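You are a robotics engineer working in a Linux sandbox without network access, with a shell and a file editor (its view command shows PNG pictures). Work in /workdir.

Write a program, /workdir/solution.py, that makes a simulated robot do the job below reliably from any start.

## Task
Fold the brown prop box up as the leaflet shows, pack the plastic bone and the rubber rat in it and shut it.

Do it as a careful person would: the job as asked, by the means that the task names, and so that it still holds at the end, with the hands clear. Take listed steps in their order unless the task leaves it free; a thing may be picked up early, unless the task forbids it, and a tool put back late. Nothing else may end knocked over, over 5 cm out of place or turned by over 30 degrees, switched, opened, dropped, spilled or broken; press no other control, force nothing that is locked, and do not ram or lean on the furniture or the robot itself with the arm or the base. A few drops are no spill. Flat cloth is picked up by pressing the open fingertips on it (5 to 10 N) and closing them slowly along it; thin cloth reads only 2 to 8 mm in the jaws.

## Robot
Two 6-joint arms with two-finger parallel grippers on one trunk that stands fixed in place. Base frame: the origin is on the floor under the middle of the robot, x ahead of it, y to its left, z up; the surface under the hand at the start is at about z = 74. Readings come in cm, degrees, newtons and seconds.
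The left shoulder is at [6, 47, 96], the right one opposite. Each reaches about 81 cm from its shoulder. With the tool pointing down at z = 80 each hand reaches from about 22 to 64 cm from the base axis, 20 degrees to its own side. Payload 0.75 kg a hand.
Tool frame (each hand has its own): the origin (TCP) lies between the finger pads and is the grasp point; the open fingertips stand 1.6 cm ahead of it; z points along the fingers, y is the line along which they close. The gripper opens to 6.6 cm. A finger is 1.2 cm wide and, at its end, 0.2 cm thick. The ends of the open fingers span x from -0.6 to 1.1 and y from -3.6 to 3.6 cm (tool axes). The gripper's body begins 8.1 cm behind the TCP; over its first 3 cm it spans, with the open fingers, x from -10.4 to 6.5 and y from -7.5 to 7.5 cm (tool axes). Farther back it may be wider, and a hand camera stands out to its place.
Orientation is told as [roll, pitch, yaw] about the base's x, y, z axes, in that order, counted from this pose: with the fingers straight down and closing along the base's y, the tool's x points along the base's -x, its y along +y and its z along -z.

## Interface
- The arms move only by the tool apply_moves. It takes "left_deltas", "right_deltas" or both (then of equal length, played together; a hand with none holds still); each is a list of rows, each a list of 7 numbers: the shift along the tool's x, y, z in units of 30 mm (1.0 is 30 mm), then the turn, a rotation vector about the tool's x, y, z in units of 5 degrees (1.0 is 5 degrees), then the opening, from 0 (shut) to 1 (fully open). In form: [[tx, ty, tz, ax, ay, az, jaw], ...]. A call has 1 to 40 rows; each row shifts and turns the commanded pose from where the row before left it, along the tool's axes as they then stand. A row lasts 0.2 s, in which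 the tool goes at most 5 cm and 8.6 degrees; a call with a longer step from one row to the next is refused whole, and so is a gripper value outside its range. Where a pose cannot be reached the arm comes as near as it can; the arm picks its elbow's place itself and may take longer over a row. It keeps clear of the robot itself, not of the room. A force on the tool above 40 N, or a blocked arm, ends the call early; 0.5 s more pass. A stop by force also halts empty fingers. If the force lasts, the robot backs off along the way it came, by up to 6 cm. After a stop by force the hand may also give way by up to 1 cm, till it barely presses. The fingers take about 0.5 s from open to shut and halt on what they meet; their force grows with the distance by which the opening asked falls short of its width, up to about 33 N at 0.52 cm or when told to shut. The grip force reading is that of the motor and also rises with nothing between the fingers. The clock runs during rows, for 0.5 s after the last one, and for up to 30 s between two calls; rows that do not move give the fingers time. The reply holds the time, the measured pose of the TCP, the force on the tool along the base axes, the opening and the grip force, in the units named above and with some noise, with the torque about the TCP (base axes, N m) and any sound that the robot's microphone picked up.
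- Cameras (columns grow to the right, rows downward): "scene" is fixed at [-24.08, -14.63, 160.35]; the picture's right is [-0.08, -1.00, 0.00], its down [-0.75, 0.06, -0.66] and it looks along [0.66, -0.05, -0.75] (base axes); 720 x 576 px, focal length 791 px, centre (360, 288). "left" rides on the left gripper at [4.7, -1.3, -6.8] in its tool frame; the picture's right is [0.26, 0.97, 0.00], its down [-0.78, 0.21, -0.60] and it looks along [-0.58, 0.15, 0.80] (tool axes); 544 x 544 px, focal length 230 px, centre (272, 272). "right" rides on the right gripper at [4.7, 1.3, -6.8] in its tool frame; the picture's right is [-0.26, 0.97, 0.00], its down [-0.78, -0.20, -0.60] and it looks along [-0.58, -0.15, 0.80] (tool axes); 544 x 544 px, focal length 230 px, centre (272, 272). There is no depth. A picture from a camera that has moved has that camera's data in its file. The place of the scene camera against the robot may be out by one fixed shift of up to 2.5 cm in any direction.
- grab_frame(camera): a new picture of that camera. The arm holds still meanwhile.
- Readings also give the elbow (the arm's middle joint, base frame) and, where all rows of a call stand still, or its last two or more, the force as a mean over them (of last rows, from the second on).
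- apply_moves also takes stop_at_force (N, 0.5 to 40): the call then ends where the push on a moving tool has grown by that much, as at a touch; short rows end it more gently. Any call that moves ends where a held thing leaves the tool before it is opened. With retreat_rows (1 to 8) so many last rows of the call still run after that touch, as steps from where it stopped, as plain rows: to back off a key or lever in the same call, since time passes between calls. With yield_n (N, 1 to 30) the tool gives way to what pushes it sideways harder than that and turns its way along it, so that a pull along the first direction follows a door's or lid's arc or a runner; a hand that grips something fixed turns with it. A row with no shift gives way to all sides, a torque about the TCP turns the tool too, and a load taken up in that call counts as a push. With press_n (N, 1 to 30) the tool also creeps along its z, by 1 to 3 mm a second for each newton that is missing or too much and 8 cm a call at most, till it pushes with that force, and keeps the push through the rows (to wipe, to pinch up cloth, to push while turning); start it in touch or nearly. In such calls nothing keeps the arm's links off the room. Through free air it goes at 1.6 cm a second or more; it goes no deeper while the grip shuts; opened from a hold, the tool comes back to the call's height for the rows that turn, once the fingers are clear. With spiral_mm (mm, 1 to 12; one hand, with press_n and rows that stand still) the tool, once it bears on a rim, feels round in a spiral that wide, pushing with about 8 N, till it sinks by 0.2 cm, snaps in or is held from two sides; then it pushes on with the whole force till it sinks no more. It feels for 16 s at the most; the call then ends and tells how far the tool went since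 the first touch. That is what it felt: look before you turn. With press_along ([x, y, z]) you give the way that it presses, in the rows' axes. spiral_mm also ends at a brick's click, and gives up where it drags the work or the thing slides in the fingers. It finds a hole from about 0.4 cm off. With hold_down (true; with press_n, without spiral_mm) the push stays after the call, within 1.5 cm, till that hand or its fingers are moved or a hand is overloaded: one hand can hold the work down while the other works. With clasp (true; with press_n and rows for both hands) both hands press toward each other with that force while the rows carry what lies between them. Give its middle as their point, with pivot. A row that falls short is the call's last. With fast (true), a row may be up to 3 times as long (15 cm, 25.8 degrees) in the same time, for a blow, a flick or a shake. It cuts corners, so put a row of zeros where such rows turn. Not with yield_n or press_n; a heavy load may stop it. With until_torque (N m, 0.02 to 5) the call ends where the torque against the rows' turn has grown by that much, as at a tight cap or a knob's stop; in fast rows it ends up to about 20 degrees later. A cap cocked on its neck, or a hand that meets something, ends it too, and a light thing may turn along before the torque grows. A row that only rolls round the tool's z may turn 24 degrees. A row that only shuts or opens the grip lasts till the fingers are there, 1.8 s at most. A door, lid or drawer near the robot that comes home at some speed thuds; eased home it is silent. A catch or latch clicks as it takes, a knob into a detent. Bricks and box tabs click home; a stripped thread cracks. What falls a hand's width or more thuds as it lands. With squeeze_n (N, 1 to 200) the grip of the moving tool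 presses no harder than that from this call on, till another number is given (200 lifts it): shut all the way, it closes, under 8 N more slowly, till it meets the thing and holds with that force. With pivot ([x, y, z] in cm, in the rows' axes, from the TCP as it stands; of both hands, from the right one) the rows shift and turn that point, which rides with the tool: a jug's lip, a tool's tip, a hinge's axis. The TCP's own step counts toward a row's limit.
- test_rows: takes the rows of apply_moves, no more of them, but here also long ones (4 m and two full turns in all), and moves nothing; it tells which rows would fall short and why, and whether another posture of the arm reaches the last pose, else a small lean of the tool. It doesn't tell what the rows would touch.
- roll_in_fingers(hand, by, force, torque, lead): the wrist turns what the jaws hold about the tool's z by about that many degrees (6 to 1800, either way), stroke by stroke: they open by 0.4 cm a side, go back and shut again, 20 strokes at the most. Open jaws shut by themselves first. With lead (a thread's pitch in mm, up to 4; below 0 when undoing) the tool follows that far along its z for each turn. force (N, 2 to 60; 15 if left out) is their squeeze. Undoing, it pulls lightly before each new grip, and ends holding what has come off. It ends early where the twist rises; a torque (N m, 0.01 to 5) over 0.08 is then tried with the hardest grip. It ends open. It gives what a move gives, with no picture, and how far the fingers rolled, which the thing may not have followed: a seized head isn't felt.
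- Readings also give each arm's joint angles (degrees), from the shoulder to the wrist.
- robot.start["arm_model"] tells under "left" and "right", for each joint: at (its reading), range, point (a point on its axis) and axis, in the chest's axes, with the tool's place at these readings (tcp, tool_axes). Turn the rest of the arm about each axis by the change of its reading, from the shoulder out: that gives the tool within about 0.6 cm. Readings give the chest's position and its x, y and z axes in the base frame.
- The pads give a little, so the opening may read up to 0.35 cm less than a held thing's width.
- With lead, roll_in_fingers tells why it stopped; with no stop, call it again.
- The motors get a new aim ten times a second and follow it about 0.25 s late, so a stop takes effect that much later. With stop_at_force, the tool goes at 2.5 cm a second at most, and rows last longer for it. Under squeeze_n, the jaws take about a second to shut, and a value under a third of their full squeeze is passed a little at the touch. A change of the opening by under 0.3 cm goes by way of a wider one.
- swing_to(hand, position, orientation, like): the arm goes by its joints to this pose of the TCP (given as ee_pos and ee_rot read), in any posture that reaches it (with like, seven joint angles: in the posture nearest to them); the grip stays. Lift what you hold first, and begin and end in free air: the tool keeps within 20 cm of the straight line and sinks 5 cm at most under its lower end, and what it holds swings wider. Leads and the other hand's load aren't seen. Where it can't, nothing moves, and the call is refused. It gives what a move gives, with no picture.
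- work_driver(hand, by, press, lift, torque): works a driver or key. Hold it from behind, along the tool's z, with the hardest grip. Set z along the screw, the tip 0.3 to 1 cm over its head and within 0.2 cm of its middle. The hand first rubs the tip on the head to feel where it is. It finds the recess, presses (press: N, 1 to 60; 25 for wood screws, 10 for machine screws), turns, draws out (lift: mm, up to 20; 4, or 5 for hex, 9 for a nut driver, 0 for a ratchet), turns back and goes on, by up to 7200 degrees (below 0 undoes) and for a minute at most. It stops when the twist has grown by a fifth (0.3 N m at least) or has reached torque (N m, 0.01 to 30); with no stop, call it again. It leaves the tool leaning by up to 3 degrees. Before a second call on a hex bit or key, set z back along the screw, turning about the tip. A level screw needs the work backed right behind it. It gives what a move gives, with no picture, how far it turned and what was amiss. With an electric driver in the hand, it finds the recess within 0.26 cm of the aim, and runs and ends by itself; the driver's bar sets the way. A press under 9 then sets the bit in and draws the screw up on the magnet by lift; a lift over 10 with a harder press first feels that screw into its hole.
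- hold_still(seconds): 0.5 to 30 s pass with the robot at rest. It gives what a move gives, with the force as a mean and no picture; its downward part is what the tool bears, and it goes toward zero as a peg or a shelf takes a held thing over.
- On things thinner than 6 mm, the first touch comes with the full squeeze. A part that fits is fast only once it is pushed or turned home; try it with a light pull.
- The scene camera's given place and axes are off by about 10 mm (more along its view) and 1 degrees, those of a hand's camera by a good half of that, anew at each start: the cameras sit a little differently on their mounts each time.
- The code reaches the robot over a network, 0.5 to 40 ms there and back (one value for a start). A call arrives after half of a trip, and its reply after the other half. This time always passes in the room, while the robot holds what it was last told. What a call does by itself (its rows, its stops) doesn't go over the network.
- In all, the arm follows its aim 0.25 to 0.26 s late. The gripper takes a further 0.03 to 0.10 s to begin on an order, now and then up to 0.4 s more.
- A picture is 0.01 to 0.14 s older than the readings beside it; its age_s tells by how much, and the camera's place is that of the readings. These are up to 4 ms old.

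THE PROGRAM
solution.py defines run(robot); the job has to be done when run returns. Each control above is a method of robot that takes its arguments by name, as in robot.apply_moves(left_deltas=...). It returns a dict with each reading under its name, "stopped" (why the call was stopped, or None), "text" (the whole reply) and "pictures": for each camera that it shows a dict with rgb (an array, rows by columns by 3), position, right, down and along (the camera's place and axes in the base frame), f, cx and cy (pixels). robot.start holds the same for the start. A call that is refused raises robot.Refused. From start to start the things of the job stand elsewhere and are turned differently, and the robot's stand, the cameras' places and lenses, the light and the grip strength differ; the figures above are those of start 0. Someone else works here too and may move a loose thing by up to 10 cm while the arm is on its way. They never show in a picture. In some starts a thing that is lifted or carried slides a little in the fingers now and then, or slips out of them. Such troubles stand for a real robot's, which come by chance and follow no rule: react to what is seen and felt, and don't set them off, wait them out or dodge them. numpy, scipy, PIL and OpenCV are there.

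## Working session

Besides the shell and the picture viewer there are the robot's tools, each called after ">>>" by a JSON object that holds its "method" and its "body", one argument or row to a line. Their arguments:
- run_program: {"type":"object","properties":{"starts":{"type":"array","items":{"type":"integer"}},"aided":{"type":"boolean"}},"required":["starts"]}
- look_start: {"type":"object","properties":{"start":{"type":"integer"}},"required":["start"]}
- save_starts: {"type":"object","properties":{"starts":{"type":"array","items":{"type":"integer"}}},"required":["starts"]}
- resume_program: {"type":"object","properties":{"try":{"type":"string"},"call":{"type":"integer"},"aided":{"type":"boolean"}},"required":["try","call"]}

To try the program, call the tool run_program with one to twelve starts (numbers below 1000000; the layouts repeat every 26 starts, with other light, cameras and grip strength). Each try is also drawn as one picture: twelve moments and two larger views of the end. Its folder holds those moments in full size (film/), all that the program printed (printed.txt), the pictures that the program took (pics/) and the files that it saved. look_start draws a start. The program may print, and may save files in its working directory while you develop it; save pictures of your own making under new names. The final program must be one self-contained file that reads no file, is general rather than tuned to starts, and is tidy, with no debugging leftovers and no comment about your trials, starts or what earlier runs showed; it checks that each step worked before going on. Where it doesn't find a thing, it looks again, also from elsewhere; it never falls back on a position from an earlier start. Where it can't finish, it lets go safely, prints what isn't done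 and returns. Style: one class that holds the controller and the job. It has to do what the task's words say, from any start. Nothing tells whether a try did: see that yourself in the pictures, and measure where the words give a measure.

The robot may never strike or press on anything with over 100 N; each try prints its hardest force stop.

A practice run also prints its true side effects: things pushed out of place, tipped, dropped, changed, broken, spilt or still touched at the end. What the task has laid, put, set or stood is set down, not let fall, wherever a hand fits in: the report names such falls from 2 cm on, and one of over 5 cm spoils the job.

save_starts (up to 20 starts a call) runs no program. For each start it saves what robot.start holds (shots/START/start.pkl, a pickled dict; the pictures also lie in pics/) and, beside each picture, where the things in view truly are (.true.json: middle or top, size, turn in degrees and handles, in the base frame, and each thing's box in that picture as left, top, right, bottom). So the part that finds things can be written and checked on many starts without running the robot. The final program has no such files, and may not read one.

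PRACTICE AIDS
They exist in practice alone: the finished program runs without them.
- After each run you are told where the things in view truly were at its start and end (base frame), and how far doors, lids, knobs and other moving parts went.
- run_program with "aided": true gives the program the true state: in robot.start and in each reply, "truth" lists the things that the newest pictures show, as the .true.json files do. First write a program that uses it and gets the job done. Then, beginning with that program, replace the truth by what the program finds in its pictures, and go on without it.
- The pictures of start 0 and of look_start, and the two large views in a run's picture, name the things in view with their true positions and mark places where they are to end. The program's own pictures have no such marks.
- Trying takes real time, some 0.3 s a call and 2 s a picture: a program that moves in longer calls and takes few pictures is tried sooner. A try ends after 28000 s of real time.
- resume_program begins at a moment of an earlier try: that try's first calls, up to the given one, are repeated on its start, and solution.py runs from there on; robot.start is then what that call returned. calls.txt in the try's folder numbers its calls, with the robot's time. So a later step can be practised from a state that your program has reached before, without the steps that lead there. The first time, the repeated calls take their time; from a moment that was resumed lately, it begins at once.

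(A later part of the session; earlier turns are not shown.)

>>> {"method": "run_program", "body": {
  "starts": [25,51,77,103,129,155],
  "aided": true
}}

```text
start 25: the program ran to its end; ended at 98 s after 70 calls; force stops 2, the hardest at 40 N; side effects: prop box is still touched; picture: runs/008_start25/film.png
truly, at the start (base frame, cm): brown prop box middle [44.2, -6.5, 74.1], turned 179.0 degrees; plastic bone middle [34.6, 13.5, 75.2], turned -138.0 degrees; brown prop box inside top [44.2, -6.6, 74.3], turned 179.0 degrees; rubber rat middle [63.7, 10.3, 75.3], turned -69.0 degrees; brown prop box right back ear middle [33.4, -17.3, 74.1], turned to 0.0 degrees (shut 90.0, open 0.0); brown prop box right side middle [33.6, -6.2, 74.1], turned to 0.0 degrees (shut 90.0, open 0.0); brown prop box back wall middle [44.0, -17.6, 74.1], turned to -0.0 degrees (shut 90.0, open 0.0); brown prop box right lid wing middle [34.1, -28.3, 74.1], turned to 0.0 degrees (shut 90.0, open 0.0); brown prop box right front ear middle [33.9, 5.0, 74.1], turned to -0.0 degrees (shut 90.0, open 0.0); brown prop box lid middle [43.7, -28.2, 74.1], turned to 0.0 degrees (shut 90.0, open 0.0); brown prop box inner wall middle [44.6, 10.2, 74.1], turned to 0.0 degrees (shut 90.0, open 0.0); brown prop box wall top middle [44.6, 7.4, 74.1], turned to -0.0 degrees (shut 90.0, open 0.0); brown prop box front wall middle [44.5, 4.7, 74.1], turned to -0.0 degrees (shut 90.0, open 0.0); brown prop box left back ear middle [54.6, -17.8, 74.1], turned to 0.0 degrees (shut 90.0, open 0.0); brown prop box left side middle [54.8, -6.7, 74.1], turned to 0.0 degrees (shut 90.0, open 0.0); brown prop box left lid wing middle [53.3, -28.7, 74.1], turned to 0.0 degrees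 (shut 90.0, open 0.0)
truly, at the end (base frame, cm): brown prop box middle [44.6, -6.9, 74.1], turned 179.0 degrees; plastic bone middle [34.6, 13.5, 75.2], turned -138.0 degrees; brown prop box inside top [44.6, -7.1, 74.3], turned 179.0 degrees; rubber rat middle [63.7, 10.3, 75.3], turned -69.0 degrees; brown prop box right side middle [34.0, -6.7, 74.2], turned to 0.0 degrees (shut 90.0, open 0.0); brown prop box front wall middle [44.9, 4.2, 74.2], turned to 0.0 degrees (shut 90.0, open 0.0); brown prop box right back ear middle [33.8, -17.7, 74.2], turned to 0.0 degrees (shut 90.0, open 0.0); brown prop box wall top middle [44.9, 7.0, 74.2], turned to -0.0 degrees (shut 90.0, open 0.0); brown prop box left side middle [55.2, -7.2, 74.2], turned to 0.0 degrees (shut 90.0, open 0.0); brown prop box inner wall middle [45.0, 9.7, 74.2], turned to -0.0 degrees (shut 90.0, open 0.0); brown prop box left front ear middle [55.5, 4.1, 74.2], turned to 0.0 degrees (shut 90.0, open 0.0); brown prop box right front ear middle [34.3, 4.6, 74.2], turned to 0.0 degrees (shut 90.0, open 0.0); brown prop box back wall middle [44.4, -18.0, 74.1], turned to 0.0 degrees (shut 90.0, open 0.0); brown prop box right lid wing middle [34.5, -28.7, 74.2], turned to 0.0 degrees (shut 90.0, open 0.0); brown prop box left back ear middle [55.0, -18.2, 74.2], turned to 0.0 degrees (shut 90.0, open 0.0); brown prop box lid middle [44.1, -28.6, 74.1], turned to -0.0 degrees (shut 90.0, open 0.0)
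truly, parts that move: brown prop box right back ear turns from 90 (shut) to 0 (open) degrees: 0 at the start, 0 to 0 on the way, 0 at the end; brown prop box right side turns from 90 (shut) to 0 (open) degrees: 0 at the start, 0 to 0 on the way, 0 at the end; brown prop box back wall turns from 90 (shut) to 0 (open) degrees: -0 at the start, -0 to -0 on the way, 0 at the end; brown prop box right lid wing turns from 90 (shut) to 0 (open) degrees: 0 at the start, 0 to 0 on the way, 0 at the end; brown prop box right front ear turns from 90 (shut) to 0 (open) degrees: -0 at the start, -0 to -0 on the way, 0 at the end; brown prop box lid turns from 90 (shut) to 0 (open) degrees: 0 at the start, 0 to 0 on the way, -0 at the end; brown prop box inner wall turns from 90 (shut) to 0 (open) degrees: 0 at the start, 0 to 0 on the way, -0 at the end; brown prop box wall top turns from 90 (shut) to 0 (open) degrees: -0 at the start, -0 to -0 on the way, -0 at the end

start 51: the program ran to its end; ended at 97 s after 70 calls; force stops 2, the hardest at 40 N; side effects: prop box is still touched; picture: runs/008_start51/film.png
truly, at the start (base frame, cm): brown prop box middle [44.2, -6.5, 74.1], turned 179.0 degrees; plastic bone middle [34.6, 13.5, 75.2], turned -138.0 degrees; brown prop box inside top [44.2, -6.6, 74.3], turned 179.0 degrees; rubber rat middle [63.7, 10.3, 75.3], turned -69.0 degrees; brown prop box inner wall middle [44.6, 10.2, 74.1], turned to 0.0 degrees (shut 90.0, open 0.0); brown prop box wall top middle [44.6, 7.4, 74.1], turned to -0.0 degrees (shut 90.0, open 0.0); brown prop box right front ear middle [33.9, 5.0, 74.1], turned to -0.0 degrees (shut 90.0, open 0.0); brown prop box front wall middle [44.5, 4.7, 74.1], turned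 to -0.0 degrees (shut 90.0, open 0.0); brown prop box right back ear middle [33.4, -17.3, 74.1], turned to 0.0 degrees (shut 90.0, open 0.0); brown prop box right side middle [33.6, -6.2, 74.1], turned to 0.0 degrees (shut 90.0, open 0.0); brown prop box back wall middle [44.0, -17.6, 74.1], turned to -0.0 degrees (shut 90.0, open 0.0); brown prop box right lid wing middle [34.1, -28.3, 74.1], turned to 0.0 degrees (shut 90.0, open 0.0); brown prop box left front ear middle [55.1, 4.5, 74.1], turned to -0.0 degrees (shut 90.0, open 0.0); brown prop box lid middle [43.7, -28.2, 74.1], turned to 0.0 degrees (shut 90.0, open 0.0); brown prop box left back ear middle [54.6, -17.8, 74.1], turned to 0.0 degrees (shut 90.0, open 0.0); brown prop box left side middle [54.8, -6.7, 74.1], turned to 0.0 degrees (shut 90.0, open 0.0)
truly, at the end (base frame, cm): brown prop box middle [45.1, -7.1, 74.1], turned 180.0 degrees; plastic bone middle [34.6, 13.5, 75.2], turned -138.0 degrees; brown prop box inside top [45.1, -7.2, 74.3], turned 180.0 degrees; rubber rat middle [63.7, 10.3, 75.3], turned -69.0 degrees; brown prop box right side middle [34.5, -7.0, 74.2], turned to 0.0 degrees (shut 90.0, open 0.0); brown prop box front wall middle [45.1, 4.1, 74.2], turned to 0.0 degrees (shut 90.0, open 0.0); brown prop box right back ear middle [34.4, -18.1, 74.2], turned to 0.0 degrees (shut 90.0, open 0.0); brown prop box wall top middle [45.1, 6.8, 74.2], turned to -0.0 degrees (shut 90.0, open 0.0); brown prop box left side middle [55.7, -7.1, 74.2], turned to 0.0 degrees (shut 90.0, open 0.0); brown prop box left front ear middle [55.7, 4.1, 74.2], turned to 0.0 degrees (shut 90.0, open 0.0); brown prop box inner wall middle [45.1, 9.6, 74.2], turned to -0.0 degrees (shut 90.0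, open 0.0); brown prop box right front ear middle [34.5, 4.2, 74.2], turned to 0.0 degrees (shut 90.0, open 0.0); brown prop box back wall middle [45.0, -18.2, 74.1], turned to 0.0 degrees (shut 90.0, open 0.0); brown prop box left back ear middle [55.6, -18.2, 74.2], turned to 0.0 degrees (shut 90.0, open 0.0); brown prop box right lid wing middle [35.4, -29.1, 74.2], turned to 0.0 degrees (shut 90.0, open 0.0); brown prop box lid middle [45.0, -28.8, 74.1], turned to -0.0 degrees (shut 90.0, open 0.0)
truly, parts that move: brown prop box inner wall turns from 90 (shut) to 0 (open) degrees: 0 at the start, 0 to 0 on the way, -0 at the end; brown prop box wall top turns from 90 (shut) to 0 (open) degrees: -0 at the start, -0 to -0 on the way, -0 at the end; brown prop box right front ear turns from 90 (shut) to 0 (open) degrees: -0 at the start, -0 to -0 on the way, 0 at the end; brown prop box front wall turns from 90 (shut) to 0 (open) degrees: -0 at the start, -0 to -0 on the way, 0 at the end; brown prop box right back ear turns from 90 (shut) to 0 (open) degrees: 0 at the start, 0 to 0 on the way, 0 at the end; brown prop box right side turns from 90 (shut) to 0 (open) degrees: 0 at the start, 0 to 0 on the way, 0 at the end; brown prop box back wall turns from 90 (shut) to 0 (open) degrees: -0 at the start, -0 to -0 on the way, 0 at the end; brown prop box right lid wing turns from 90 (shut) to 0 (open) degrees: 0 at the start, 0 to 0 on the way, 0 at the end

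start 77: the program ran to its end; ended at 99 s after 70 calls; force stops 2, the hardest at 40 N; side effects: prop box is still touched; picture: runs/008_start77/film.png
truly, at the start (base frame, cm): brown prop box middle [44.2, -6.5, 74.1], turned 179.0 degrees; plastic bone middle [34.6, 13.5, 75.2], turned -138.0 degrees; brown prop box inside top [44.2, -6.6, 74.3], turned 179.0 degrees; rubber rat middle [63.7, 10.3, 75.3], turned -69.0 degrees; brown prop box right front ear middle [33.9, 5.0, 74.1], turned to -0.0 degrees (shut 90.0, open 0.0); brown prop box right back ear middle [33.4, -17.3, 74.1], turned to 0.0 degrees (shut 90.0, open 0.0); brown prop box inner wall middle [44.6, 10.2, 74.1], turned to 0.0 degrees (shut 90.0, open 0.0); brown prop box right side middle [33.6, -6.2, 74.1], turned to 0.0 degrees (shut 90.0, open 0.0); brown prop box wall top middle [44.6, 7.4, 74.1], turned to -0.0 degrees (shut 90.0, open 0.0); brown prop box front wall middle [44.5, 4.7, 74.1], turned to -0.0 degrees (shut 90.0, open 0.0); brown prop box back wall middle [44.0, -17.6, 74.1], turned to -0.0 degrees (shut 90.0, open 0.0); brown prop box right lid wing middle [34.1, -28.3, 74.1], turned to 0.0 degrees (shut 90.0, open 0.0); brown prop box lid middle [43.7, -28.2, 74.1], turned to 0.0 degrees (shut 90.0, open 0.0); brown prop box left front ear middle [55.1, 4.5, 74.1], turned to -0.0 degrees (shut 90.0, open 0.0); brown prop box left back ear middle [54.6, -17.8, 74.1], turned to 0.0 degrees (shut 90.0, open 0.0); brown prop box left side middle [54.8, -6.7, 74.1], turned to 0.0 degrees (shut 90.0, open 0.0)
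truly, at the end (base frame, cm): brown prop box middle [44.4, -6.7, 74.1], turned 179.0 degrees; plastic bone middle [34.6, 13.5, 75.2], turned -138.0 degrees; brown prop box inside top [44.4, -6.8, 74.3], turned 179.0 degrees; rubber rat middle [63.7, 10.3, 75.3], turned -69.0 degrees; brown prop box right side middle [33.8, -6.4, 74.2], turned to 0.0 degrees (shut 90.0, open 0.0); brown prop box front wall middle [44.7, 4.5, 74.2], turned to 0.0 degrees (shut 90.0, open 0.0); brown prop box right back ear middle [33.5, -17.5, 74.2], turned to 0.0 degrees (shut 90.0, open 0.0); brown prop box wall top middle [44.7, 7.3, 74.2], turned to -0.0 degrees (shut 90.0, open 0.0); brown prop box left side middle [55.0, -6.9, 74.2], turned to 0.0 degrees (shut 90.0, open 0.0); brown prop box left front ear middle [55.3, 4.3, 74.2], turned to 0.0 degrees (shut 90.0, open 0.0); brown prop box back wall middle [44.1, -17.8, 74.1], turned to 0.0 degrees (shut 90.0, open 0.0); brown prop box inner wall middle [44.8, 10.0, 74.2], turned to -0.0 degrees (shut 90.0, open 0.0); brown prop box right front ear middle [34.1, 4.8, 74.2], turned to -0.0 degrees (shut 90.0, open 0.0); brown prop box left back ear middle [54.7, -18.0, 74.2], turned to 0.0 degrees (shut 90.0, open 0.0); brown prop box right lid wing middle [34.2, -28.5, 74.1], turned to 0.0 degrees (shut 90.0, open 0.0); brown prop box lid middle [43.9, -28.4, 74.1], turned to -0.0 degrees (shut 90.0, open 0.0)
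truly, parts that move: brown prop box right front ear turns from 90 (shut) to 0 (open) degrees: -0 at the start, -0 to -0 on the way, -0 at the end; brown prop box right back ear turns from 90 (shut) to 0 (open) degrees: 0 at the start, 0 to 0 on the way, 0 at the end; brown prop box inner wall turns from 90 (shut) to 0 (open) degrees: 0 at the start, 0 to 0 on the way, -0 at the end; brown prop box right side turns from 90 (shut) to 0 (open) degrees: 0 at the start, 0 to 0 on the way, 0 at the end; brown prop box wall top turns from 90 (shut) to 0 (open) degrees: -0 at the start, -0 to -0 on the way, -0 at the end; brown prop box front wall turns from 90 (shut) to 0 (open) degrees: -0 at the start, -0 to -0 on the way, 0 at the end; brown prop box back wall turns from 90 (shut) to 0 (open) degrees: -0 at the start, -0 to -0 on the way, 0 at the end; brown prop box right lid wing turns from 90 (shut) to 0 (open) degrees: 0 at the start, 0 to 0 on the way, 0 at the end

start 103: the program ran to its end; ended at 98 s after 70 calls; force stops 0; side effects: prop box is still touched; picture: runs/008_start103/film.png
truly, at the start (base frame, cm): brown prop box middle [44.2, -6.5, 74.1], turned 179.0 degrees; plastic bone middle [34.6, 13.5, 75.2], turned -138.0 degrees; brown prop box inside top [44.2, -6.6, 74.3], turned 179.0 degrees; rubber rat middle [63.7, 10.3, 75.3], turned -69.0 degrees; brown prop box right side middle [33.6, -6.2, 74.1], turned to 0.0 degrees (shut 90.0, open 0.0); brown prop box inner wall middle [44.6, 10.2, 74.1], turned to 0.0 degrees (shut 90.0, open 0.0); brown prop box right back ear middle [33.4, -17.3, 74.1], turned to 0.0 degrees (shut 90.0, open 0.0); brown prop box wall top middle [44.6, 7.4, 74.1], turned to -0.0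 degrees (shut 90.0, open 0.0); brown prop box right front ear middle [33.9, 5.0, 74.1], turned to -0.0 degrees (shut 90.0, open 0.0); brown prop box front wall middle [44.5, 4.7, 74.1], turned to -0.0 degrees (shut 90.0, open 0.0); brown prop box back wall middle [44.0, -17.6, 74.1], turned to -0.0 degrees (shut 90.0, open 0.0); brown prop box right lid wing middle [34.1, -28.3, 74.1], turned to 0.0 degrees (shut 90.0, open 0.0); brown prop box left side middle [54.8, -6.7, 74.1], turned to 0.0 degrees (shut 90.0, open 0.0); brown prop box left front ear middle [55.1, 4.5, 74.1], turned to -0.0 degrees (shut 90.0, open 0.0); brown prop box lid middle [43.7, -28.2, 74.1], turned to 0.0 degrees (shut 90.0, open 0.0); brown prop box left back ear middle [54.6, -17.8, 74.1], turned to 0.0 degrees (shut 90.0, open 0.0)
truly, at the end (base frame, cm): brown prop box middle [44.4, -6.6, 74.1], turned 179.0 degrees; plastic bone middle [34.6, 13.5, 75.2], turned -138.0 degrees; brown prop box inside top [44.4, -6.8, 74.3], turned 179.0 degrees; rubber rat middle [63.7, 10.3, 75.3], turned -69.0 degrees; brown prop box front wall middle [44.7, 4.5, 74.1], turned to 0.0 degrees (shut 90.0, open 0.0); brown prop box right side middle [33.8, -6.4, 74.1], turned to 0.0 degrees (shut 90.0, open 0.0); brown prop box right back ear middle [33.6, -17.5, 74.2], turned to 0.0 degrees (shut 90.0, open 0.0); brown prop box wall top middle [44.7, 7.3, 74.2], turned to -0.0 degrees (shut 90.0, open 0.0); brown prop box left side middle [55.0, -6.9, 74.1], turned to 0.0 degrees (shut 90.0, open 0.0); brown prop box inner wall middle [44.8, 10.0, 74.2], turned to -0.0 degrees (shut 90.0, open 0.0); brown prop box left front ear middle [55.3, 4.4, 74.2], turned to 0.0 degrees (shut 90.0, open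 0.0); brown prop box back wall middle [44.2, -17.8, 74.1], turned to 0.0 degrees (shut 90.0, open 0.0); brown prop box right front ear middle [34.1, 4.8, 74.2], turned to 0.0 degrees (shut 90.0, open 0.0); brown prop box right lid wing middle [34.3, -28.5, 74.2], turned to 0.0 degrees (shut 90.0, open 0.0); brown prop box left back ear middle [54.8, -18.0, 74.2], turned to 0.0 degrees (shut 90.0, open 0.0); brown prop box lid middle [43.9, -28.4, 74.1], turned to -0.0 degrees (shut 90.0, open 0.0)
truly, parts that move: brown prop box right side turns from 90 (shut) to 0 (open) degrees: 0 at the start, 0 to 0 on the way, 0 at the end; brown prop box inner wall turns from 90 (shut) to 0 (open) degrees: 0 at the start, 0 to 0 on the way, -0 at the end; brown prop box right back ear turns from 90 (shut) to 0 (open) degrees: 0 at the start, 0 to 0 on the way, 0 at the end; brown prop box wall top turns from 90 (shut) to 0 (open) degrees: -0 at the start, -0 to -0 on the way, -0 at the end; brown prop box right front ear turns from 90 (shut) to 0 (open) degrees: -0 at the start, -0 to -0 on the way, 0 at the end; brown prop box front wall turns from 90 (shut) to 0 (open) degrees: -0 at the start, -0 to -0 on the way, 0 at the end; brown prop box back wall turns from 90 (shut) to 0 (open) degrees: -0 at the start, -0 to -0 on the way, 0 at the end; brown prop box right lid wing turns from 90 (shut) to 0 (open) degrees: 0 at the start, 0 to 0 on the way, 0 at the end

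start 129: the program ran to its end; ended at 99 s after 70 calls; force stops 0; side effects: prop box is still touched; picture: runs/008_start129/film.png
truly, at the start (base frame, cm): brown prop box middle [44.2, -6.5, 74.1], turned 179.0 degrees; plastic bone middle [34.6, 13.5, 75.2], turned -138.0 degrees; brown prop box inside top [44.2, -6.6, 74.3], turned 179.0 degrees; rubber rat middle [63.7, 10.3, 75.3], turned -69.0 degrees; brown prop box right back ear middle [33.4, -17.3, 74.1], turned to 0.0 degrees (shut 90.0, open 0.0); brown prop box back wall middle [44.0, -17.6, 74.1], turned to -0.0 degrees (shut 90.0, open 0.0); brown prop box right side middle [33.6, -6.2, 74.1], turned to 0.0 degrees (shut 90.0, open 0.0); brown prop box right lid wing middle [34.1, -28.3, 74.1], turned to 0.0 degrees (shut 90.0, open 0.0); brown prop box lid middle [43.7, -28.2, 74.1], turned to 0.0 degrees (shut 90.0, open 0.0); brown prop box left back ear middle [54.6, -17.8, 74.1], turned to 0.0 degrees (shut 90.0, open 0.0); brown prop box left side middle [54.8, -6.7, 74.1], turned to 0.0 degrees (shut 90.0, open 0.0); brown prop box right front ear middle [33.9, 5.0, 74.1], turned to -0.0 degrees (shut 90.0, open 0.0); brown prop box left lid wing middle [53.3, -28.7, 74.1], turned to 0.0 degrees (shut 90.0, open 0.0); brown prop box front wall middle [44.5, 4.7, 74.1], turned to -0.0 degrees (shut 90.0, open 0.0); brown prop box inner wall middle [44.6, 10.2, 74.1], turned to 0.0 degrees (shut 90.0, open 0.0); brown prop box wall top middle [44.6, 7.4, 74.1], turned to -0.0 degrees (shut 90.0, open 0.0)
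truly, at the end (base frame, cm): brown prop box middle [44.4, -6.6, 74.1], turned 179.0 degrees; plastic bone middle [34.6, 13.5, 75.2], turned -138.0 degrees; brown prop box inside top [44.4, -6.8, 74.3], turned 179.0 degrees; rubber rat middle [63.7, 10.3, 75.3], turned -69.0 degrees; brown prop box front wall middle [44.6, 4.5, 74.1], turned to 0.0 degrees (shut 90.0, open 0.0); brown prop box right side middle [33.8, -6.4, 74.1], turned to 0.0 degrees (shut 90.0, open 0.0); brown prop box right back ear middle [33.6, -17.5, 74.2], turned to 0.0 degrees (shut 90.0, open 0.0); brown prop box wall top middle [44.6, 7.3, 74.2], turned to -0.0 degrees (shut 90.0, open 0.0); brown prop box left side middle [55.0, -6.8, 74.2], turned to 0.0 degrees (shut 90.0, open 0.0); brown prop box left front ear middle [55.2, 4.5, 74.2], turned to 0.0 degrees (shut 90.0, open 0.0); brown prop box inner wall middle [44.7, 10.1, 74.2], turned to -0.0 degrees (shut 90.0, open 0.0); brown prop box right front ear middle [34.0, 4.8, 74.2], turned to 0.0 degrees (shut 90.0, open 0.0); brown prop box back wall middle [44.2, -17.7, 74.1], turned to 0.0 degrees (shut 90.0, open 0.0); brown prop box right lid wing middle [34.5, -28.5, 74.2], turned to 0.0 degrees (shut 90.0, open 0.0); brown prop box left back ear middle [54.8, -17.8, 74.2], turned to 0.0 degrees (shut 90.0, open 0.0); brown prop box lid middle [44.1, -28.3, 74.2], turned to -0.0 degrees (shut 90.0, open 0.0)
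truly, parts that move: brown prop box right back ear turns from 90 (shut) to 0 (open) degrees: 0 at the start, 0 to 0 on the way, 0 at the end; brown prop box back wall turns from 90 (shut) to 0 (open) degrees: -0 at the start, -0 to -0 on the way, 0 at the end; brown prop box right side turns from 90 (shut) to 0 (open) degrees: 0 at the start, 0 to 0 on the way, 0 at the end; brown prop box right lid wing turns from 90 (shut) to 0 (open) degrees: 0 at the start, 0 to 0 on the way, 0 at the end; brown prop box lid turns from 90 (shut) to 0 (open) degrees: 0 at the start, 0 to 0 on the way, -0 at the end; brown prop box left back ear turns from 90 (shut) to 0 (open) degrees: 0 at the start, 0 to 0 on the way, 0 at the end; brown prop box left side turns from 90 (shut) to 0 (open) degrees: 0 at the start, 0 to 0 on the way, 0 at the end; brown prop box right front ear turns from 90 (shut) to 0 (open) degrees: -0 at the start, -0 to -0 on the way, 0 at the end

start 155: the program ran to its end; ended at 98 s after 70 calls; force stops 0; side effects: prop box is still touched; picture: runs/008_start155/film.png
truly, at the start (base frame, cm): brown prop box middle [44.2, -6.5, 74.1], turned 179.0 degrees; plastic bone middle [34.6, 13.5, 75.2], turned -138.0 degrees; brown prop box inside top [44.2, -6.6, 74.3], turned 179.0 degrees; rubber rat middle [63.7, 10.3, 75.3], turned -69.0 degrees; brown prop box right back ear middle [33.4, -17.3, 74.1], turned to 0.0 degrees (shut 90.0, open 0.0); brown prop box inner wall middle [44.6, 10.2, 74.1], turned to 0.0 degrees (shut 90.0, open 0.0); brown prop box right side middle [33.6, -6.2, 74.1], turned to 0.0 degrees (shut 90.0, open 0.0); brown prop box wall top middle [44.6, 7.4, 74.1], turned to -0.0 degrees (shut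 90.0, open 0.0); brown prop box right front ear middle [33.9, 5.0, 74.1], turned to -0.0 degrees (shut 90.0, open 0.0); brown prop box back wall middle [44.0, -17.6, 74.1], turned to -0.0 degrees (shut 90.0, open 0.0); brown prop box front wall middle [44.5, 4.7, 74.1], turned to -0.0 degrees (shut 90.0, open 0.0); brown prop box right lid wing middle [34.1, -28.3, 74.1], turned to 0.0 degrees (shut 90.0, open 0.0); brown prop box lid middle [43.7, -28.2, 74.1], turned to 0.0 degrees (shut 90.0, open 0.0); brown prop box left front ear middle [55.1, 4.5, 74.1], turned to -0.0 degrees (shut 90.0, open 0.0); brown prop box left back ear middle [54.6, -17.8, 74.1], turned to 0.0 degrees (shut 90.0, open 0.0); brown prop box left side middle [54.8, -6.7, 74.1], turned to 0.0 degrees (shut 90.0, open 0.0)
truly, at the end (base frame, cm): brown prop box middle [44.4, -6.6, 74.1], turned 179.0 degrees; plastic bone middle [34.6, 13.5, 75.2], turned -138.0 degrees; brown prop box inside top [44.4, -6.7, 74.3], turned 179.0 degrees; rubber rat middle [63.7, 10.3, 75.3], turned -69.0 degrees; brown prop box right side middle [33.8, -6.4, 74.2], turned to 0.0 degrees (shut 90.0, open 0.0); brown prop box front wall middle [44.6, 4.5, 74.1], turned to 0.0 degrees (shut 90.0, open 0.0); brown prop box right back ear middle [33.6, -17.5, 74.2], turned to 0.0 degrees (shut 90.0, open 0.0); brown prop box wall top middle [44.6, 7.3, 74.2], turned to -0.0 degrees (shut 90.0, open 0.0); brown prop box left side middle [55.0, -6.8, 74.2], turned to 0.0 degrees (shut 90.0, open 0.0); brown prop box inner wall middle [44.7, 10.1, 74.2], turned to -0.0 degrees (shut 90.0, open 0.0); brown prop box left front ear middle [55.2, 4.5, 74.2], turned to 0.0 degrees (shut 90.0, open 0.0); brown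 prop box right front ear middle [34.0, 4.8, 74.2], turned to 0.0 degrees (shut 90.0, open 0.0); brown prop box back wall middle [44.2, -17.7, 74.1], turned to 0.0 degrees (shut 90.0, open 0.0); brown prop box right lid wing middle [34.4, -28.5, 74.2], turned to 0.0 degrees (shut 90.0, open 0.0); brown prop box left back ear middle [54.8, -17.8, 74.2], turned to 0.0 degrees (shut 90.0, open 0.0); brown prop box lid middle [44.1, -28.3, 74.1], turned to -0.0 degrees (shut 90.0, open 0.0)
truly, parts that move: brown prop box right back ear turns from 90 (shut) to 0 (open) degrees: 0 at the start, 0 to 0 on the way, 0 at the end; brown prop box inner wall turns from 90 (shut) to 0 (open) degrees: 0 at the start, 0 to 0 on the way, -0 at the end; brown prop box right side turns from 90 (shut) to 0 (open) degrees: 0 at the start, 0 to 0 on the way, 0 at the end; brown prop box wall top turns from 90 (shut) to 0 (open) degrees: -0 at the start, -0 to -0 on the way, -0 at the end; brown prop box right front ear turns from 90 (shut) to 0 (open) degrees: -0 at the start, -0 to -0 on the way, 0 at the end; brown prop box back wall turns from 90 (shut) to 0 (open) degrees: -0 at the start, -0 to -0 on the way, 0 at the end; brown prop box front wall turns from 90 (shut) to 0 (open) degrees: -0 at the start, -0 to -0 on the way, 0 at the end; brown prop box right lid wing turns from 90 (shut) to 0 (open) degrees: 0 at the start, 0 to 0 on the way, 0 at the end
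```

```bash
cd /workdir; for s in 25 51 77 103 129 155; do echo == $s; grep -E 'aim|^[a-z]+=' runs/008_start$s/log.txt | sed 's/ box.*//; s/F \[.*\]//; s/aim//; s/  */ /g' | awk 'NR>=4' | head -12 | tr '\n' '|' | cut -c1-1100; echo; grep -E 'aim|^[a-z]+=' runs/008_start$s/log.txt | tail -22 | grep -o 'rs=[0-9-]*' | tr '\n' ' '; grep -c 'out of reach' runs/008_start$s/log.txt; done
```

```text
== 25
#31 r [-14. -4. -0.6] at [-14.03 -4.17 0.22] |#34 r [-13.2 -4. -0.5] at [-14. -4.11 0.23] |#35 r [-12.8 -4. -0.5] at [-13.59 -3.84 0.45] |#36 r [-12.5 -4. -0.5] at [-13.55 -3.89 0.26] |#38 r [-12.5 -4. 0. ] at [-13.53 -3.88 0.26] |#39 r [-12.48 -4. 0.38] at [-12.96 -4.19 0.28] |#40 r [-12.43 -4. 0.76] at [-12.96 -4.21 0.27] |#41 r [-12.35 -4. 1.13] at [-13.02 -4.38 0.27] |#42 r [-12.24 -4. 1.49] at [-12.96 -4.58 0.26] |#43 r [-11.92 -4. 2.17] at [-12.69 -4.88 0.64] |#44 r [-11.48 -4. 2.8 ] at [-12.35 -4.98 1.25] |#47 r [-10.98 -4. 2.83] at [-11.79 -4.84 1.5 ] |

0
== 51
#31 r [-14. -4. -0.6] at [-14.03 -3.98 0.3 ] |#34 r [-13.2 -4. -0.5] at [-14.02 -3.95 0.29] |#35 r [-12.8 -4. -0.5] at [-14.17 -3.89 0.27] |#36 r [-12.5 -4. -0.5] at [-13.29 -3.9 0.25] |#38 r [-12.5 -4. 0. ] at [-12.93 -3.93 0.31] |#39 r [-12.48 -4. 0.38] at [-12.78 -4.01 0.32] |#40 r [-12.43 -4. 0.76] at [-12.67 -4.19 0.32] |#41 r [-12.35 -4. 1.13] at [-12.62 -4.44 0.36] |#42 r [-12.24 -4. 1.49] at [-12.59 -4.54 0.42] |#43 r [-11.92 -4. 2.17] at [-12.37 -4.67 0.77] |#44 r [-11.48 -4. 2.8 ] at [-11.89 -4.63 1.4 ] |#47 r [-10.98 -4. 2.83] at [-11.34 -4.51 1.76] |

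0
== 77
#31 r [-14. -4. -0.6] at [-14.13 -3.77 0.22] |#34 r [-13.2 -4. -0.5] at [-14.09 -3.76 0.23] |#35 r [-12.8 -4. -0.5] at [-14.06 -3.76 0.23] |#36 r [-12.5 -4. -0.5] at [-13.87 -3.74 0.26] |#38 r [-12.5 -4. 0. ] at [-12.86 -4.02 0.29] |#39 r [-12.48 -4. 0.38] at [-12.85 -4. 0.29] |#40 r [-12.43 -4. 0.76] at [-12.88 -4.19 0.37] |#41 r [-12.35 -4. 1.13] at [-12.89 -4.3 0.42] |#42 r [-12.24 -4. 1.49] at [-12.81 -4.38 0.54] |#43 r [-11.92 -4. 2.17] at [-12.65 -4.59 0.71] |#44 r [-11.48 -4. 2.8 ] at [-12.17 -4.56 1.35] |#47 r [-10.98 -4. 2.83] at [-11.69 -4.5 1.64] |

0
== 103
#31 r [-14. -4. -0.6] at [-14.01 -4.03 0.24] |#34 r [-13.2 -4. -0.5] at [-13.56 -3.85 0.23] |#35 r [-12.8 -4. -0.5] at [-13.24 -3.79 0.22] |#36 r [-12.5 -4. -0.5] at [-13. -3.74 0.22] |#38 r [-12.5 -4. 0. ] at [-13. -3.74 0.21] |#39 r [-12.48 -4. 0.38] at [-13.01 -3.8 0.21] |#40 r [-12.43 -4. 0.76] at [-13.02 -4.03 0.21] |#41 r [-12.35 -4. 1.13] at [-13. -4.27 0.23] |#42 r [-12.24 -4. 1.49] at [-12.99 -4.42 0.22] |#43 r [-11.92 -4. 2.17] at [-12.29 -4.57 0.99] |#44 r [-11.48 -4. 2.8 ] at [-11.91 -4.6 1.57] |#47 r [-10.98 -4. 2.83] at [-11.42 -4.4 1.88] |

0
== 129
#31 r [-14. -4. -0.6] at [-13.82 -4. 0.14] |#34 r [-13.2 -4. -0.5] at [-13.47 -3.87 0.14] |#35 r [-12.8 -4. -0.5] at [-12.99 -3.81 0.14] |#36 r [-12.5 -4. -0.5] at [-12.79 -3.77 0.16] |#38 r [-12.5 -4. 0. ] at [-12.78 -3.78 0.16] |#39 r [-12.48 -4. 0.38] at [-12.78 -3.85 0.13] |#40 r [-12.43 -4. 0.76] at [-12.77 -3.98 0.14] |#41 r [-12.35 -4. 1.13] at [-12.76 -4.12 0.17] |#42 r [-12.24 -4. 1.49] at [-12.59 -4.28 0.43] |#43 r [-11.92 -4. 2.17] at [-12.06 -4.48 1.04] |#44 r [-11.48 -4. 2.8 ] at [-11.67 -4.51 1.57] |#47 r [-10.98 -4. 2.83] at [-11.17 -4.51 1.79] |

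0
== 155
#31 r [-14. -4. -0.6] at [-13.8 -3.94 0.32] |#34 r [-13.2 -4. -0.5] at [-13.6 -3.79 0.33] |#35 r [-12.8 -4. -0.5] at [-13.26 -3.63 0.35] |#36 r [-12.5 -4. -0.5] at [-12.99 -3.57 0.33] |#38 r [-12.5 -4. 0. ] at [-12.9 -3.57 0.35] |#39 r [-12.48 -4. 0.38] at [-12.89 -3.58 0.34] |#40 r [-12.43 -4. 0.76] at [-12.85 -3.69 0.33] |#41 r [-12.35 -4. 1.13] at [-12.78 -3.89 0.33] |#42 r [-12.24 -4. 1.49] at [-12.76 -4.03 0.37] |#43 r [-11.92 -4. 2.17] at [-12.02 -4.29 1.14] |#44 r [-11.48 -4. 2.8 ] at [-11.67 -4.45 1.71] |#47 r [-10.98 -4. 2.83] at [-11.14 -4.66 1.79] |

0
```

```bash
cd /workdir; ls; ls dev; ls runs; cat mk.sh; wc -l dev/*.py; ls runs/008_start25 runs/008_start25/pics runs/008_start25/film
```

```text
dev
geo.py
leaf.py
maps.py
mk.sh
outline.py
pics
runs
shots
solution.py
start0
t1.py
t2.py
t3.py
t4.py
t5.py
t6.py
v
e1.py
e2.py
e3.py
e4.py
e5.py
est0.py
fit0.py
lib0.py
lib1.py
model.py
003_start0
004_start15
004_start5
005_start9
006_start1
006_start16
007_start1
008_start103
008_start129
008_start155
008_start25
008_start51
008_start77
#!/bin/sh
cat dev/lib1.py dev/model.py dev/fit0.py dev/est0.py "$@" | grep -v '^from model' > solution.py
   18 dev/e1.py
   13 dev/e2.py
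   21 dev/e3.py
   22 dev/e4.py
   27 dev/e5.py
   82 dev/est0.py
   71 dev/fit0.py
   48 dev/lib0.py
   86 dev/lib1.py
   43 dev/model.py
  431 total
runs/008_start25:
calls.txt
film
film.png
log.pkl
log.txt
pics
printed.txt
solution.py
state24.pkl
state33.pkl

runs/008_start25/film:
00_0s.png
01_15s.png
02_20s.png
03_34s.png
04_45s.png
05_51s.png
06_57s.png
07_64s.png
08_73s.png
09_84s.png
10_98s.png
11_98s.png

runs/008_start25/pics:
000_left.json
000_left.png
000_right.json
000_right.png
000_scene.json
000_scene.png
004_left.json
004_left.png
006_left.json
006_left.png
009_left.json
009_left.png
011_left.json
011_left.png
014_left.json
014_left.png
018_right.json
018_right.png
020_right.json
020_right.png
023_right.json
023_right.png
025_right.json
025_right.png
028_right.json
028_right.png
031_scene.json
031_scene.png
041_right.json
041_right.png
042_scene.json
042_scene.png
046_right.json
046_right.png
055_right.json
055_right.png
056_scene.json
056_scene.png
082_right.json
082_right.png
083_scene.json
083_scene.png
084_left.json
084_left.png
```

```bash
cd /workdir; cat dev/lib1.py; cat dev/model.py
```

```text
import numpy as np, pickle, time, cv2, os
from scipy.spatial.transform import Rotation as Rot
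np.set_printoptions(precision=2,suppress=True,linewidth=170)
R0=np.diag([-1.,1,-1]); CT=np.array([[0,0,1],[0,1,0],[-1,0,0.]])
def rot(rpy): return Rot.from_euler('xyz',rpy,degrees=True).as_matrix()@R0
def rpy(R): return Rot.from_matrix(R@R0).as_euler('xyz',degrees=True)
def RV(v): return cv2.Rodrigues(np.radians(np.array(v,float)))[0]
def VR(R): return np.degrees(Rot.from_matrix(R).as_rotvec())
def A(*a): return np.array(a,float)
def unit(v): v=np.array(v,float); return v/np.linalg.norm(v)
def RX(a): return RV([a,0,0])
def RY(a): return RV([0,a,0])
def RZ(a): return RV([0,0,a])
SG={'left':-1,'right':1}; L1,L2,L3,EL=30.59,30.0,19.97,78.69
LIM=np.array([[-175,175],[-104,70],[2,178],[-175,175],[-105,126],[-175,175.]])
def shoulder(h): return A(6,-47*SG[h],96.01)
def fk(h,q):
    Ra=RZ(q[0]); e=shoulder(h)+L1*(Ra@RY(q[1]-EL))[:,0]; Rf=Ra@RY(q[1]+q[2]-90); w=e+L2*Rf[:,0]
    R4=Rf@RX(q[3]); R5=R4@RY(q[4]); R=R5@RX(q[5])@CT
    return w+L3*R[:,2],R,np.array([[0,0,1],Ra[:,1],Ra[:,1],Rf[:,0],R4[:,1],R5[:,0]]),np.array([shoulder(h),shoulder(h),e,w,w,w])
def ik(h,p,R,near=None):
    d=p-L3*R[:,2]-shoulder(h); r=np.linalg.norm(d)
    if r>L1+L2-.02: return None
    el=np.degrees(np.arcsin(d[2]/r)+np.arccos((L1**2+r*r-L2**2)/(2*L1*r))); bend=np.degrees(np.arccos((r*r-L1**2-L2**2)/(2*L1*L2)))
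    q=A(np.degrees(np.arctan2(d[1],d[0])),EL-el,bend+90-EL,0,0,0)
    M=(RZ(q[0])@RY(q[1]+q[2]-90)).T@R@CT.T
    q[3:]=np.degrees([np.arctan2(M[1,0],-M[2,0]),np.arccos(np.clip(M[0,0],-1,1)),np.arctan2(M[0,1],M[0,2])])
    if near is not None:
        alt=q*[1,1,1,1,-1,1]+[0,0,0,180,0,180]
        c=[near+(x-near+180)%360-180 for x in (q,alt)]
        q=min(c,key=lambda x:abs(x-near).sum())
    return q
def margin(q): return -99 if q is None else min((q-LIM[:,0]).min(),(LIM[:,1]-q).min())
def readq(h,r):
    s=SG[h]; q=np.array(r[h+'_joint angles'])[[0,1,3,4,5,6]]*[s,1,1,s,1,s]
    k=ik(h,np.array(r[h+'_ee_pos']),rot(r[h+'_ee_rot']),q)
    return q if k is None or abs(k-q).max()>3 else k
STD=('clock','ee_pos','ee_rot','force','torque','grip_width','grip_force','joint angles','elbow','chest position','chest axes','mean force')
class Bot:
    def __init__(s,robot):
        s.r=robot; s.last=robot.start; s.log=[]; s.T={}; s.out=open('log.txt','w'); s.calls=0
        s.q={h:readq(h,s.last) for h in SG}
        s.cmd={h:s.meas(h) for h in SG}
        s.jaw={h:min(1,s.last[h+'_grip_width']/6.59) for h in SG}
        s.note(robot.start)
    def say(s,*a): print(*a,file=s.out,flush=True)
    def note(s,r):
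        for t in r.get('truth',[]): s.T[t['name'].replace('brown prop box ','')]=t
    def meas(s,h): return np.array(s.last[h+'_ee_pos']),rot(s.last[h+'_ee_rot'])
    def rows(s,h,wps,jaw,step,rstep):
        p0,Ra=s.cmd[h]; rows=[]
        for p,R in wps:
            p=np.array(p,float); rv=VR(Ra.T@R)
            n=int(max(1,np.ceil(np.linalg.norm(p-p0)/step-1e-6),np.ceil(np.linalg.norm(rv)/rstep-1e-6)))
            for i in range(n):
                rows.append([float(x) for x in list(Ra.T@(p-p0)/n/3)+list(rv/n/5)+[jaw]])
                Ra=Ra@RV(rv/n)
                q=ik(h,p0+(p-p0)*(i+1)/n,Ra,s.q[h])
                if margin(q)<1: s.say('UNREACHABLE',h,p,q)
                else: s.q[h]=q
            p0=p;Ra=R
        s.cmd[h]=(p0,Ra)
        return rows
    def path(s,h,wps,jaw=None,step=3,rstep=8,quiet=False,**kw):
        if jaw is not None: s.jaw[h]=jaw
        rows=s.rows(h,wps,s.jaw[h],step,rstep)
        for i in range(0,len(rows),40):
            r=s.r.apply_moves(**{h+'_deltas':rows[i:i+40]},**kw); s.last=r; s.note(r); s.calls+=1
            if r['stopped']: break
        p,R=s.meas(h)
        extra=[l for l in r['text'].split('\n') if l.split(':')[0].replace('left_','').replace('right_','') not in STD and 'allow a turn' not in l]
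        if not quiet or extra: s.say(f"#{s.calls} {r['clock']:.1f}",h[0],'cmd',s.cmd[h][0],'err',p-s.cmd[h][0],VR(R@s.cmd[h][1].T).round(1),'F',r[h+'_force'],extra or '')
        if r['stopped'] or 'out of reach' in r['text']: s.cmd[h]=(p,R); s.q[h]=readq(h,r)
        return r
    def go(s,h,p,R=None,**kw): return s.path(h,[(p,s.cmd[h][1] if R is None else R)],**kw)
    def travel(s,h,p,R,zmin=None,**kw):
        q0=s.q[h]; q1=ik(h,p,R); n=int(abs(q1-q0).max()/5)+1
        wps=[fk(h,q0+(q1-q0)*(i+1)/n)[:2] for i in range(n)]
        return s.path(h,wps,**kw)
    def pic(s,cam,tag=''):
        r=s.r.grab_frame(camera=cam); s.note(r); s.calls+=1
        s.log.append(dict(tag=tag,cam=cam,pic=r['pictures'][cam],read={k:v for k,v in s.last.items() if k not in('pictures','text','truth')},truth=dict(s.T),cmd=dict(s.cmd)))
        return r['pictures'][cam]
    def save(s): pickle.dump(s.log,open('log.pkl','wb'))
    def frame(s):
        b=s.T['brown prop box']; return A(*b['centre'][:2],74),RZ(b['yaw']+180)
import numpy as np, cv2
from scipy.spatial.transform import Rotation as Rot
def RV(v): return Rot.from_rotvec(np.radians(v)).as_matrix()
def VR(R): return np.degrees(Rot.from_matrix(R).as_rotvec())
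def A(*a): return np.array(a,float)
def mirror(p): return [(-x,y) for x,y in p][::-1]
SIDE=[(8.15,-8.32),(13.05,-8.32),(13.05,8.33),(8.15,8.33)]
FEAR=[(8.42,8.33),(12.92,8.33),(12.92,11.9),(11.9,14.28),(8.42,14.28)]
BEAR=[(8.42,-8.32),(8.42,-14.0),(11.9,-14.0),(12.92,-12.0),(12.92,-8.32)]
WING=[(7.7,-14.3),(7.7,-29.3),(11.68,-27.75),(11.68,-18.85),(10.25,-16.5),(8.75,-14.9)]
PANELS={
 'base':(None,None,None,[(-8.15,-8.65),(8.15,-8.65),(8.15,8.67),(-8.15,8.67)]),
 'left side':('base',(8.15,0),(0,-1),SIDE),
 'right side':('base',(-8.15,0),(0,1),mirror(SIDE)),
 'left front ear':('left side',(0,8.33),(1,0),FEAR),
 'right front ear':('right side',(0,8.33),(1,0),mirror(FEAR)),
 'left back ear':('left side',(0,-8.32),(-1,0),BEAR),
 'right back ear':('right side',(0,-8.32),(-1,0),mirror(BEAR)),
 'front wall':('base',(0,8.67),(1,0),[(-8.15,8.67),(8.15,8.67),(8.15,13.56),(-8.15,13.56)]),
 'wall top':('front wall',(0,13.56),(1,0),[(-7.85,13.56),(7.85,13.56),(7.85,14.24),(-7.85,14.24)]),
 'inner wall':('wall top',(0,14.24),(1,0),[(-7.85,14.24),(7.85,14.24),(7.66,18.82),(6.1,18.82),(6.1,19.1),(2.85,19.1),(2.85,18.82),(-2.85,18.82),(-2.85,19.1),(-6.1,19.1),(-6.1,18.82),(-7.66,18.82)]),
 'back wall':('base',(0,-8.65),(-1,0),[(-8.15,-13.55),(8.15,-13.55),(8.15,-8.65),(-8.15,-8.65)]),
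 'lid':('back wall',(0,-13.55),(-1,0),[(-7.7,-29.84),(7.7,-29.84),(7.7,-13.55),(-7.7,-13.55)]),
 'left lid wing':('lid',(7.7,0),(0,-1),WING),
 'right lid wing':('lid',(-7.7,0),(0,1),mirror(WING)),
 'lid flap':('lid',(0,-29.84),(-1,0),[(-5.95,-33.95),(5.95,-33.95),(6.96,-29.84),(-6.96,-29.84)]),
}
def panel_frames(ang):
    T={'base':(np.eye(3),A(0,0,0.15))}
    for n,(par,piv,ax,_) in PANELS.items():
        if par:
            R,t=T[par]; Q=RV(A(*ax,0)*ang.get(n,0)); p=A(*piv,0)
            T[n]=(R@Q,t+R@(p-Q@p))
    return T
def draw(rgb,Rc,c,o,F,ang,f=230.1,cx=272,cy=272,col=(0,255,0),s=1):
    T=panel_frames(ang)
    for n,(par,piv,ax,poly) in PANELS.items():
        R,t=T[n]; P=np.array([(x,y,.15) for x,y in poly]); P=np.concatenate([np.linspace(P[i],P[(i+1)%len(P)],12) for i in range(len(P))])
        Q=((P@R.T+t)@F.T+o-c)@Rc.T
        ok=Q[:,2]>1; uv=((Q[:,:2]/np.maximum(Q[:,2:],1)*f+[cx,cy])*s-.5)
        for i in range(len(P)-1):
            if ok[i] and ok[i+1]: cv2.line(rgb,tuple((uv[i]*16).astype(int).tolist()),tuple((uv[i+1]*16).astype(int).tolist()),col,1,cv2.LINE_AA,4)
    return rgb
```

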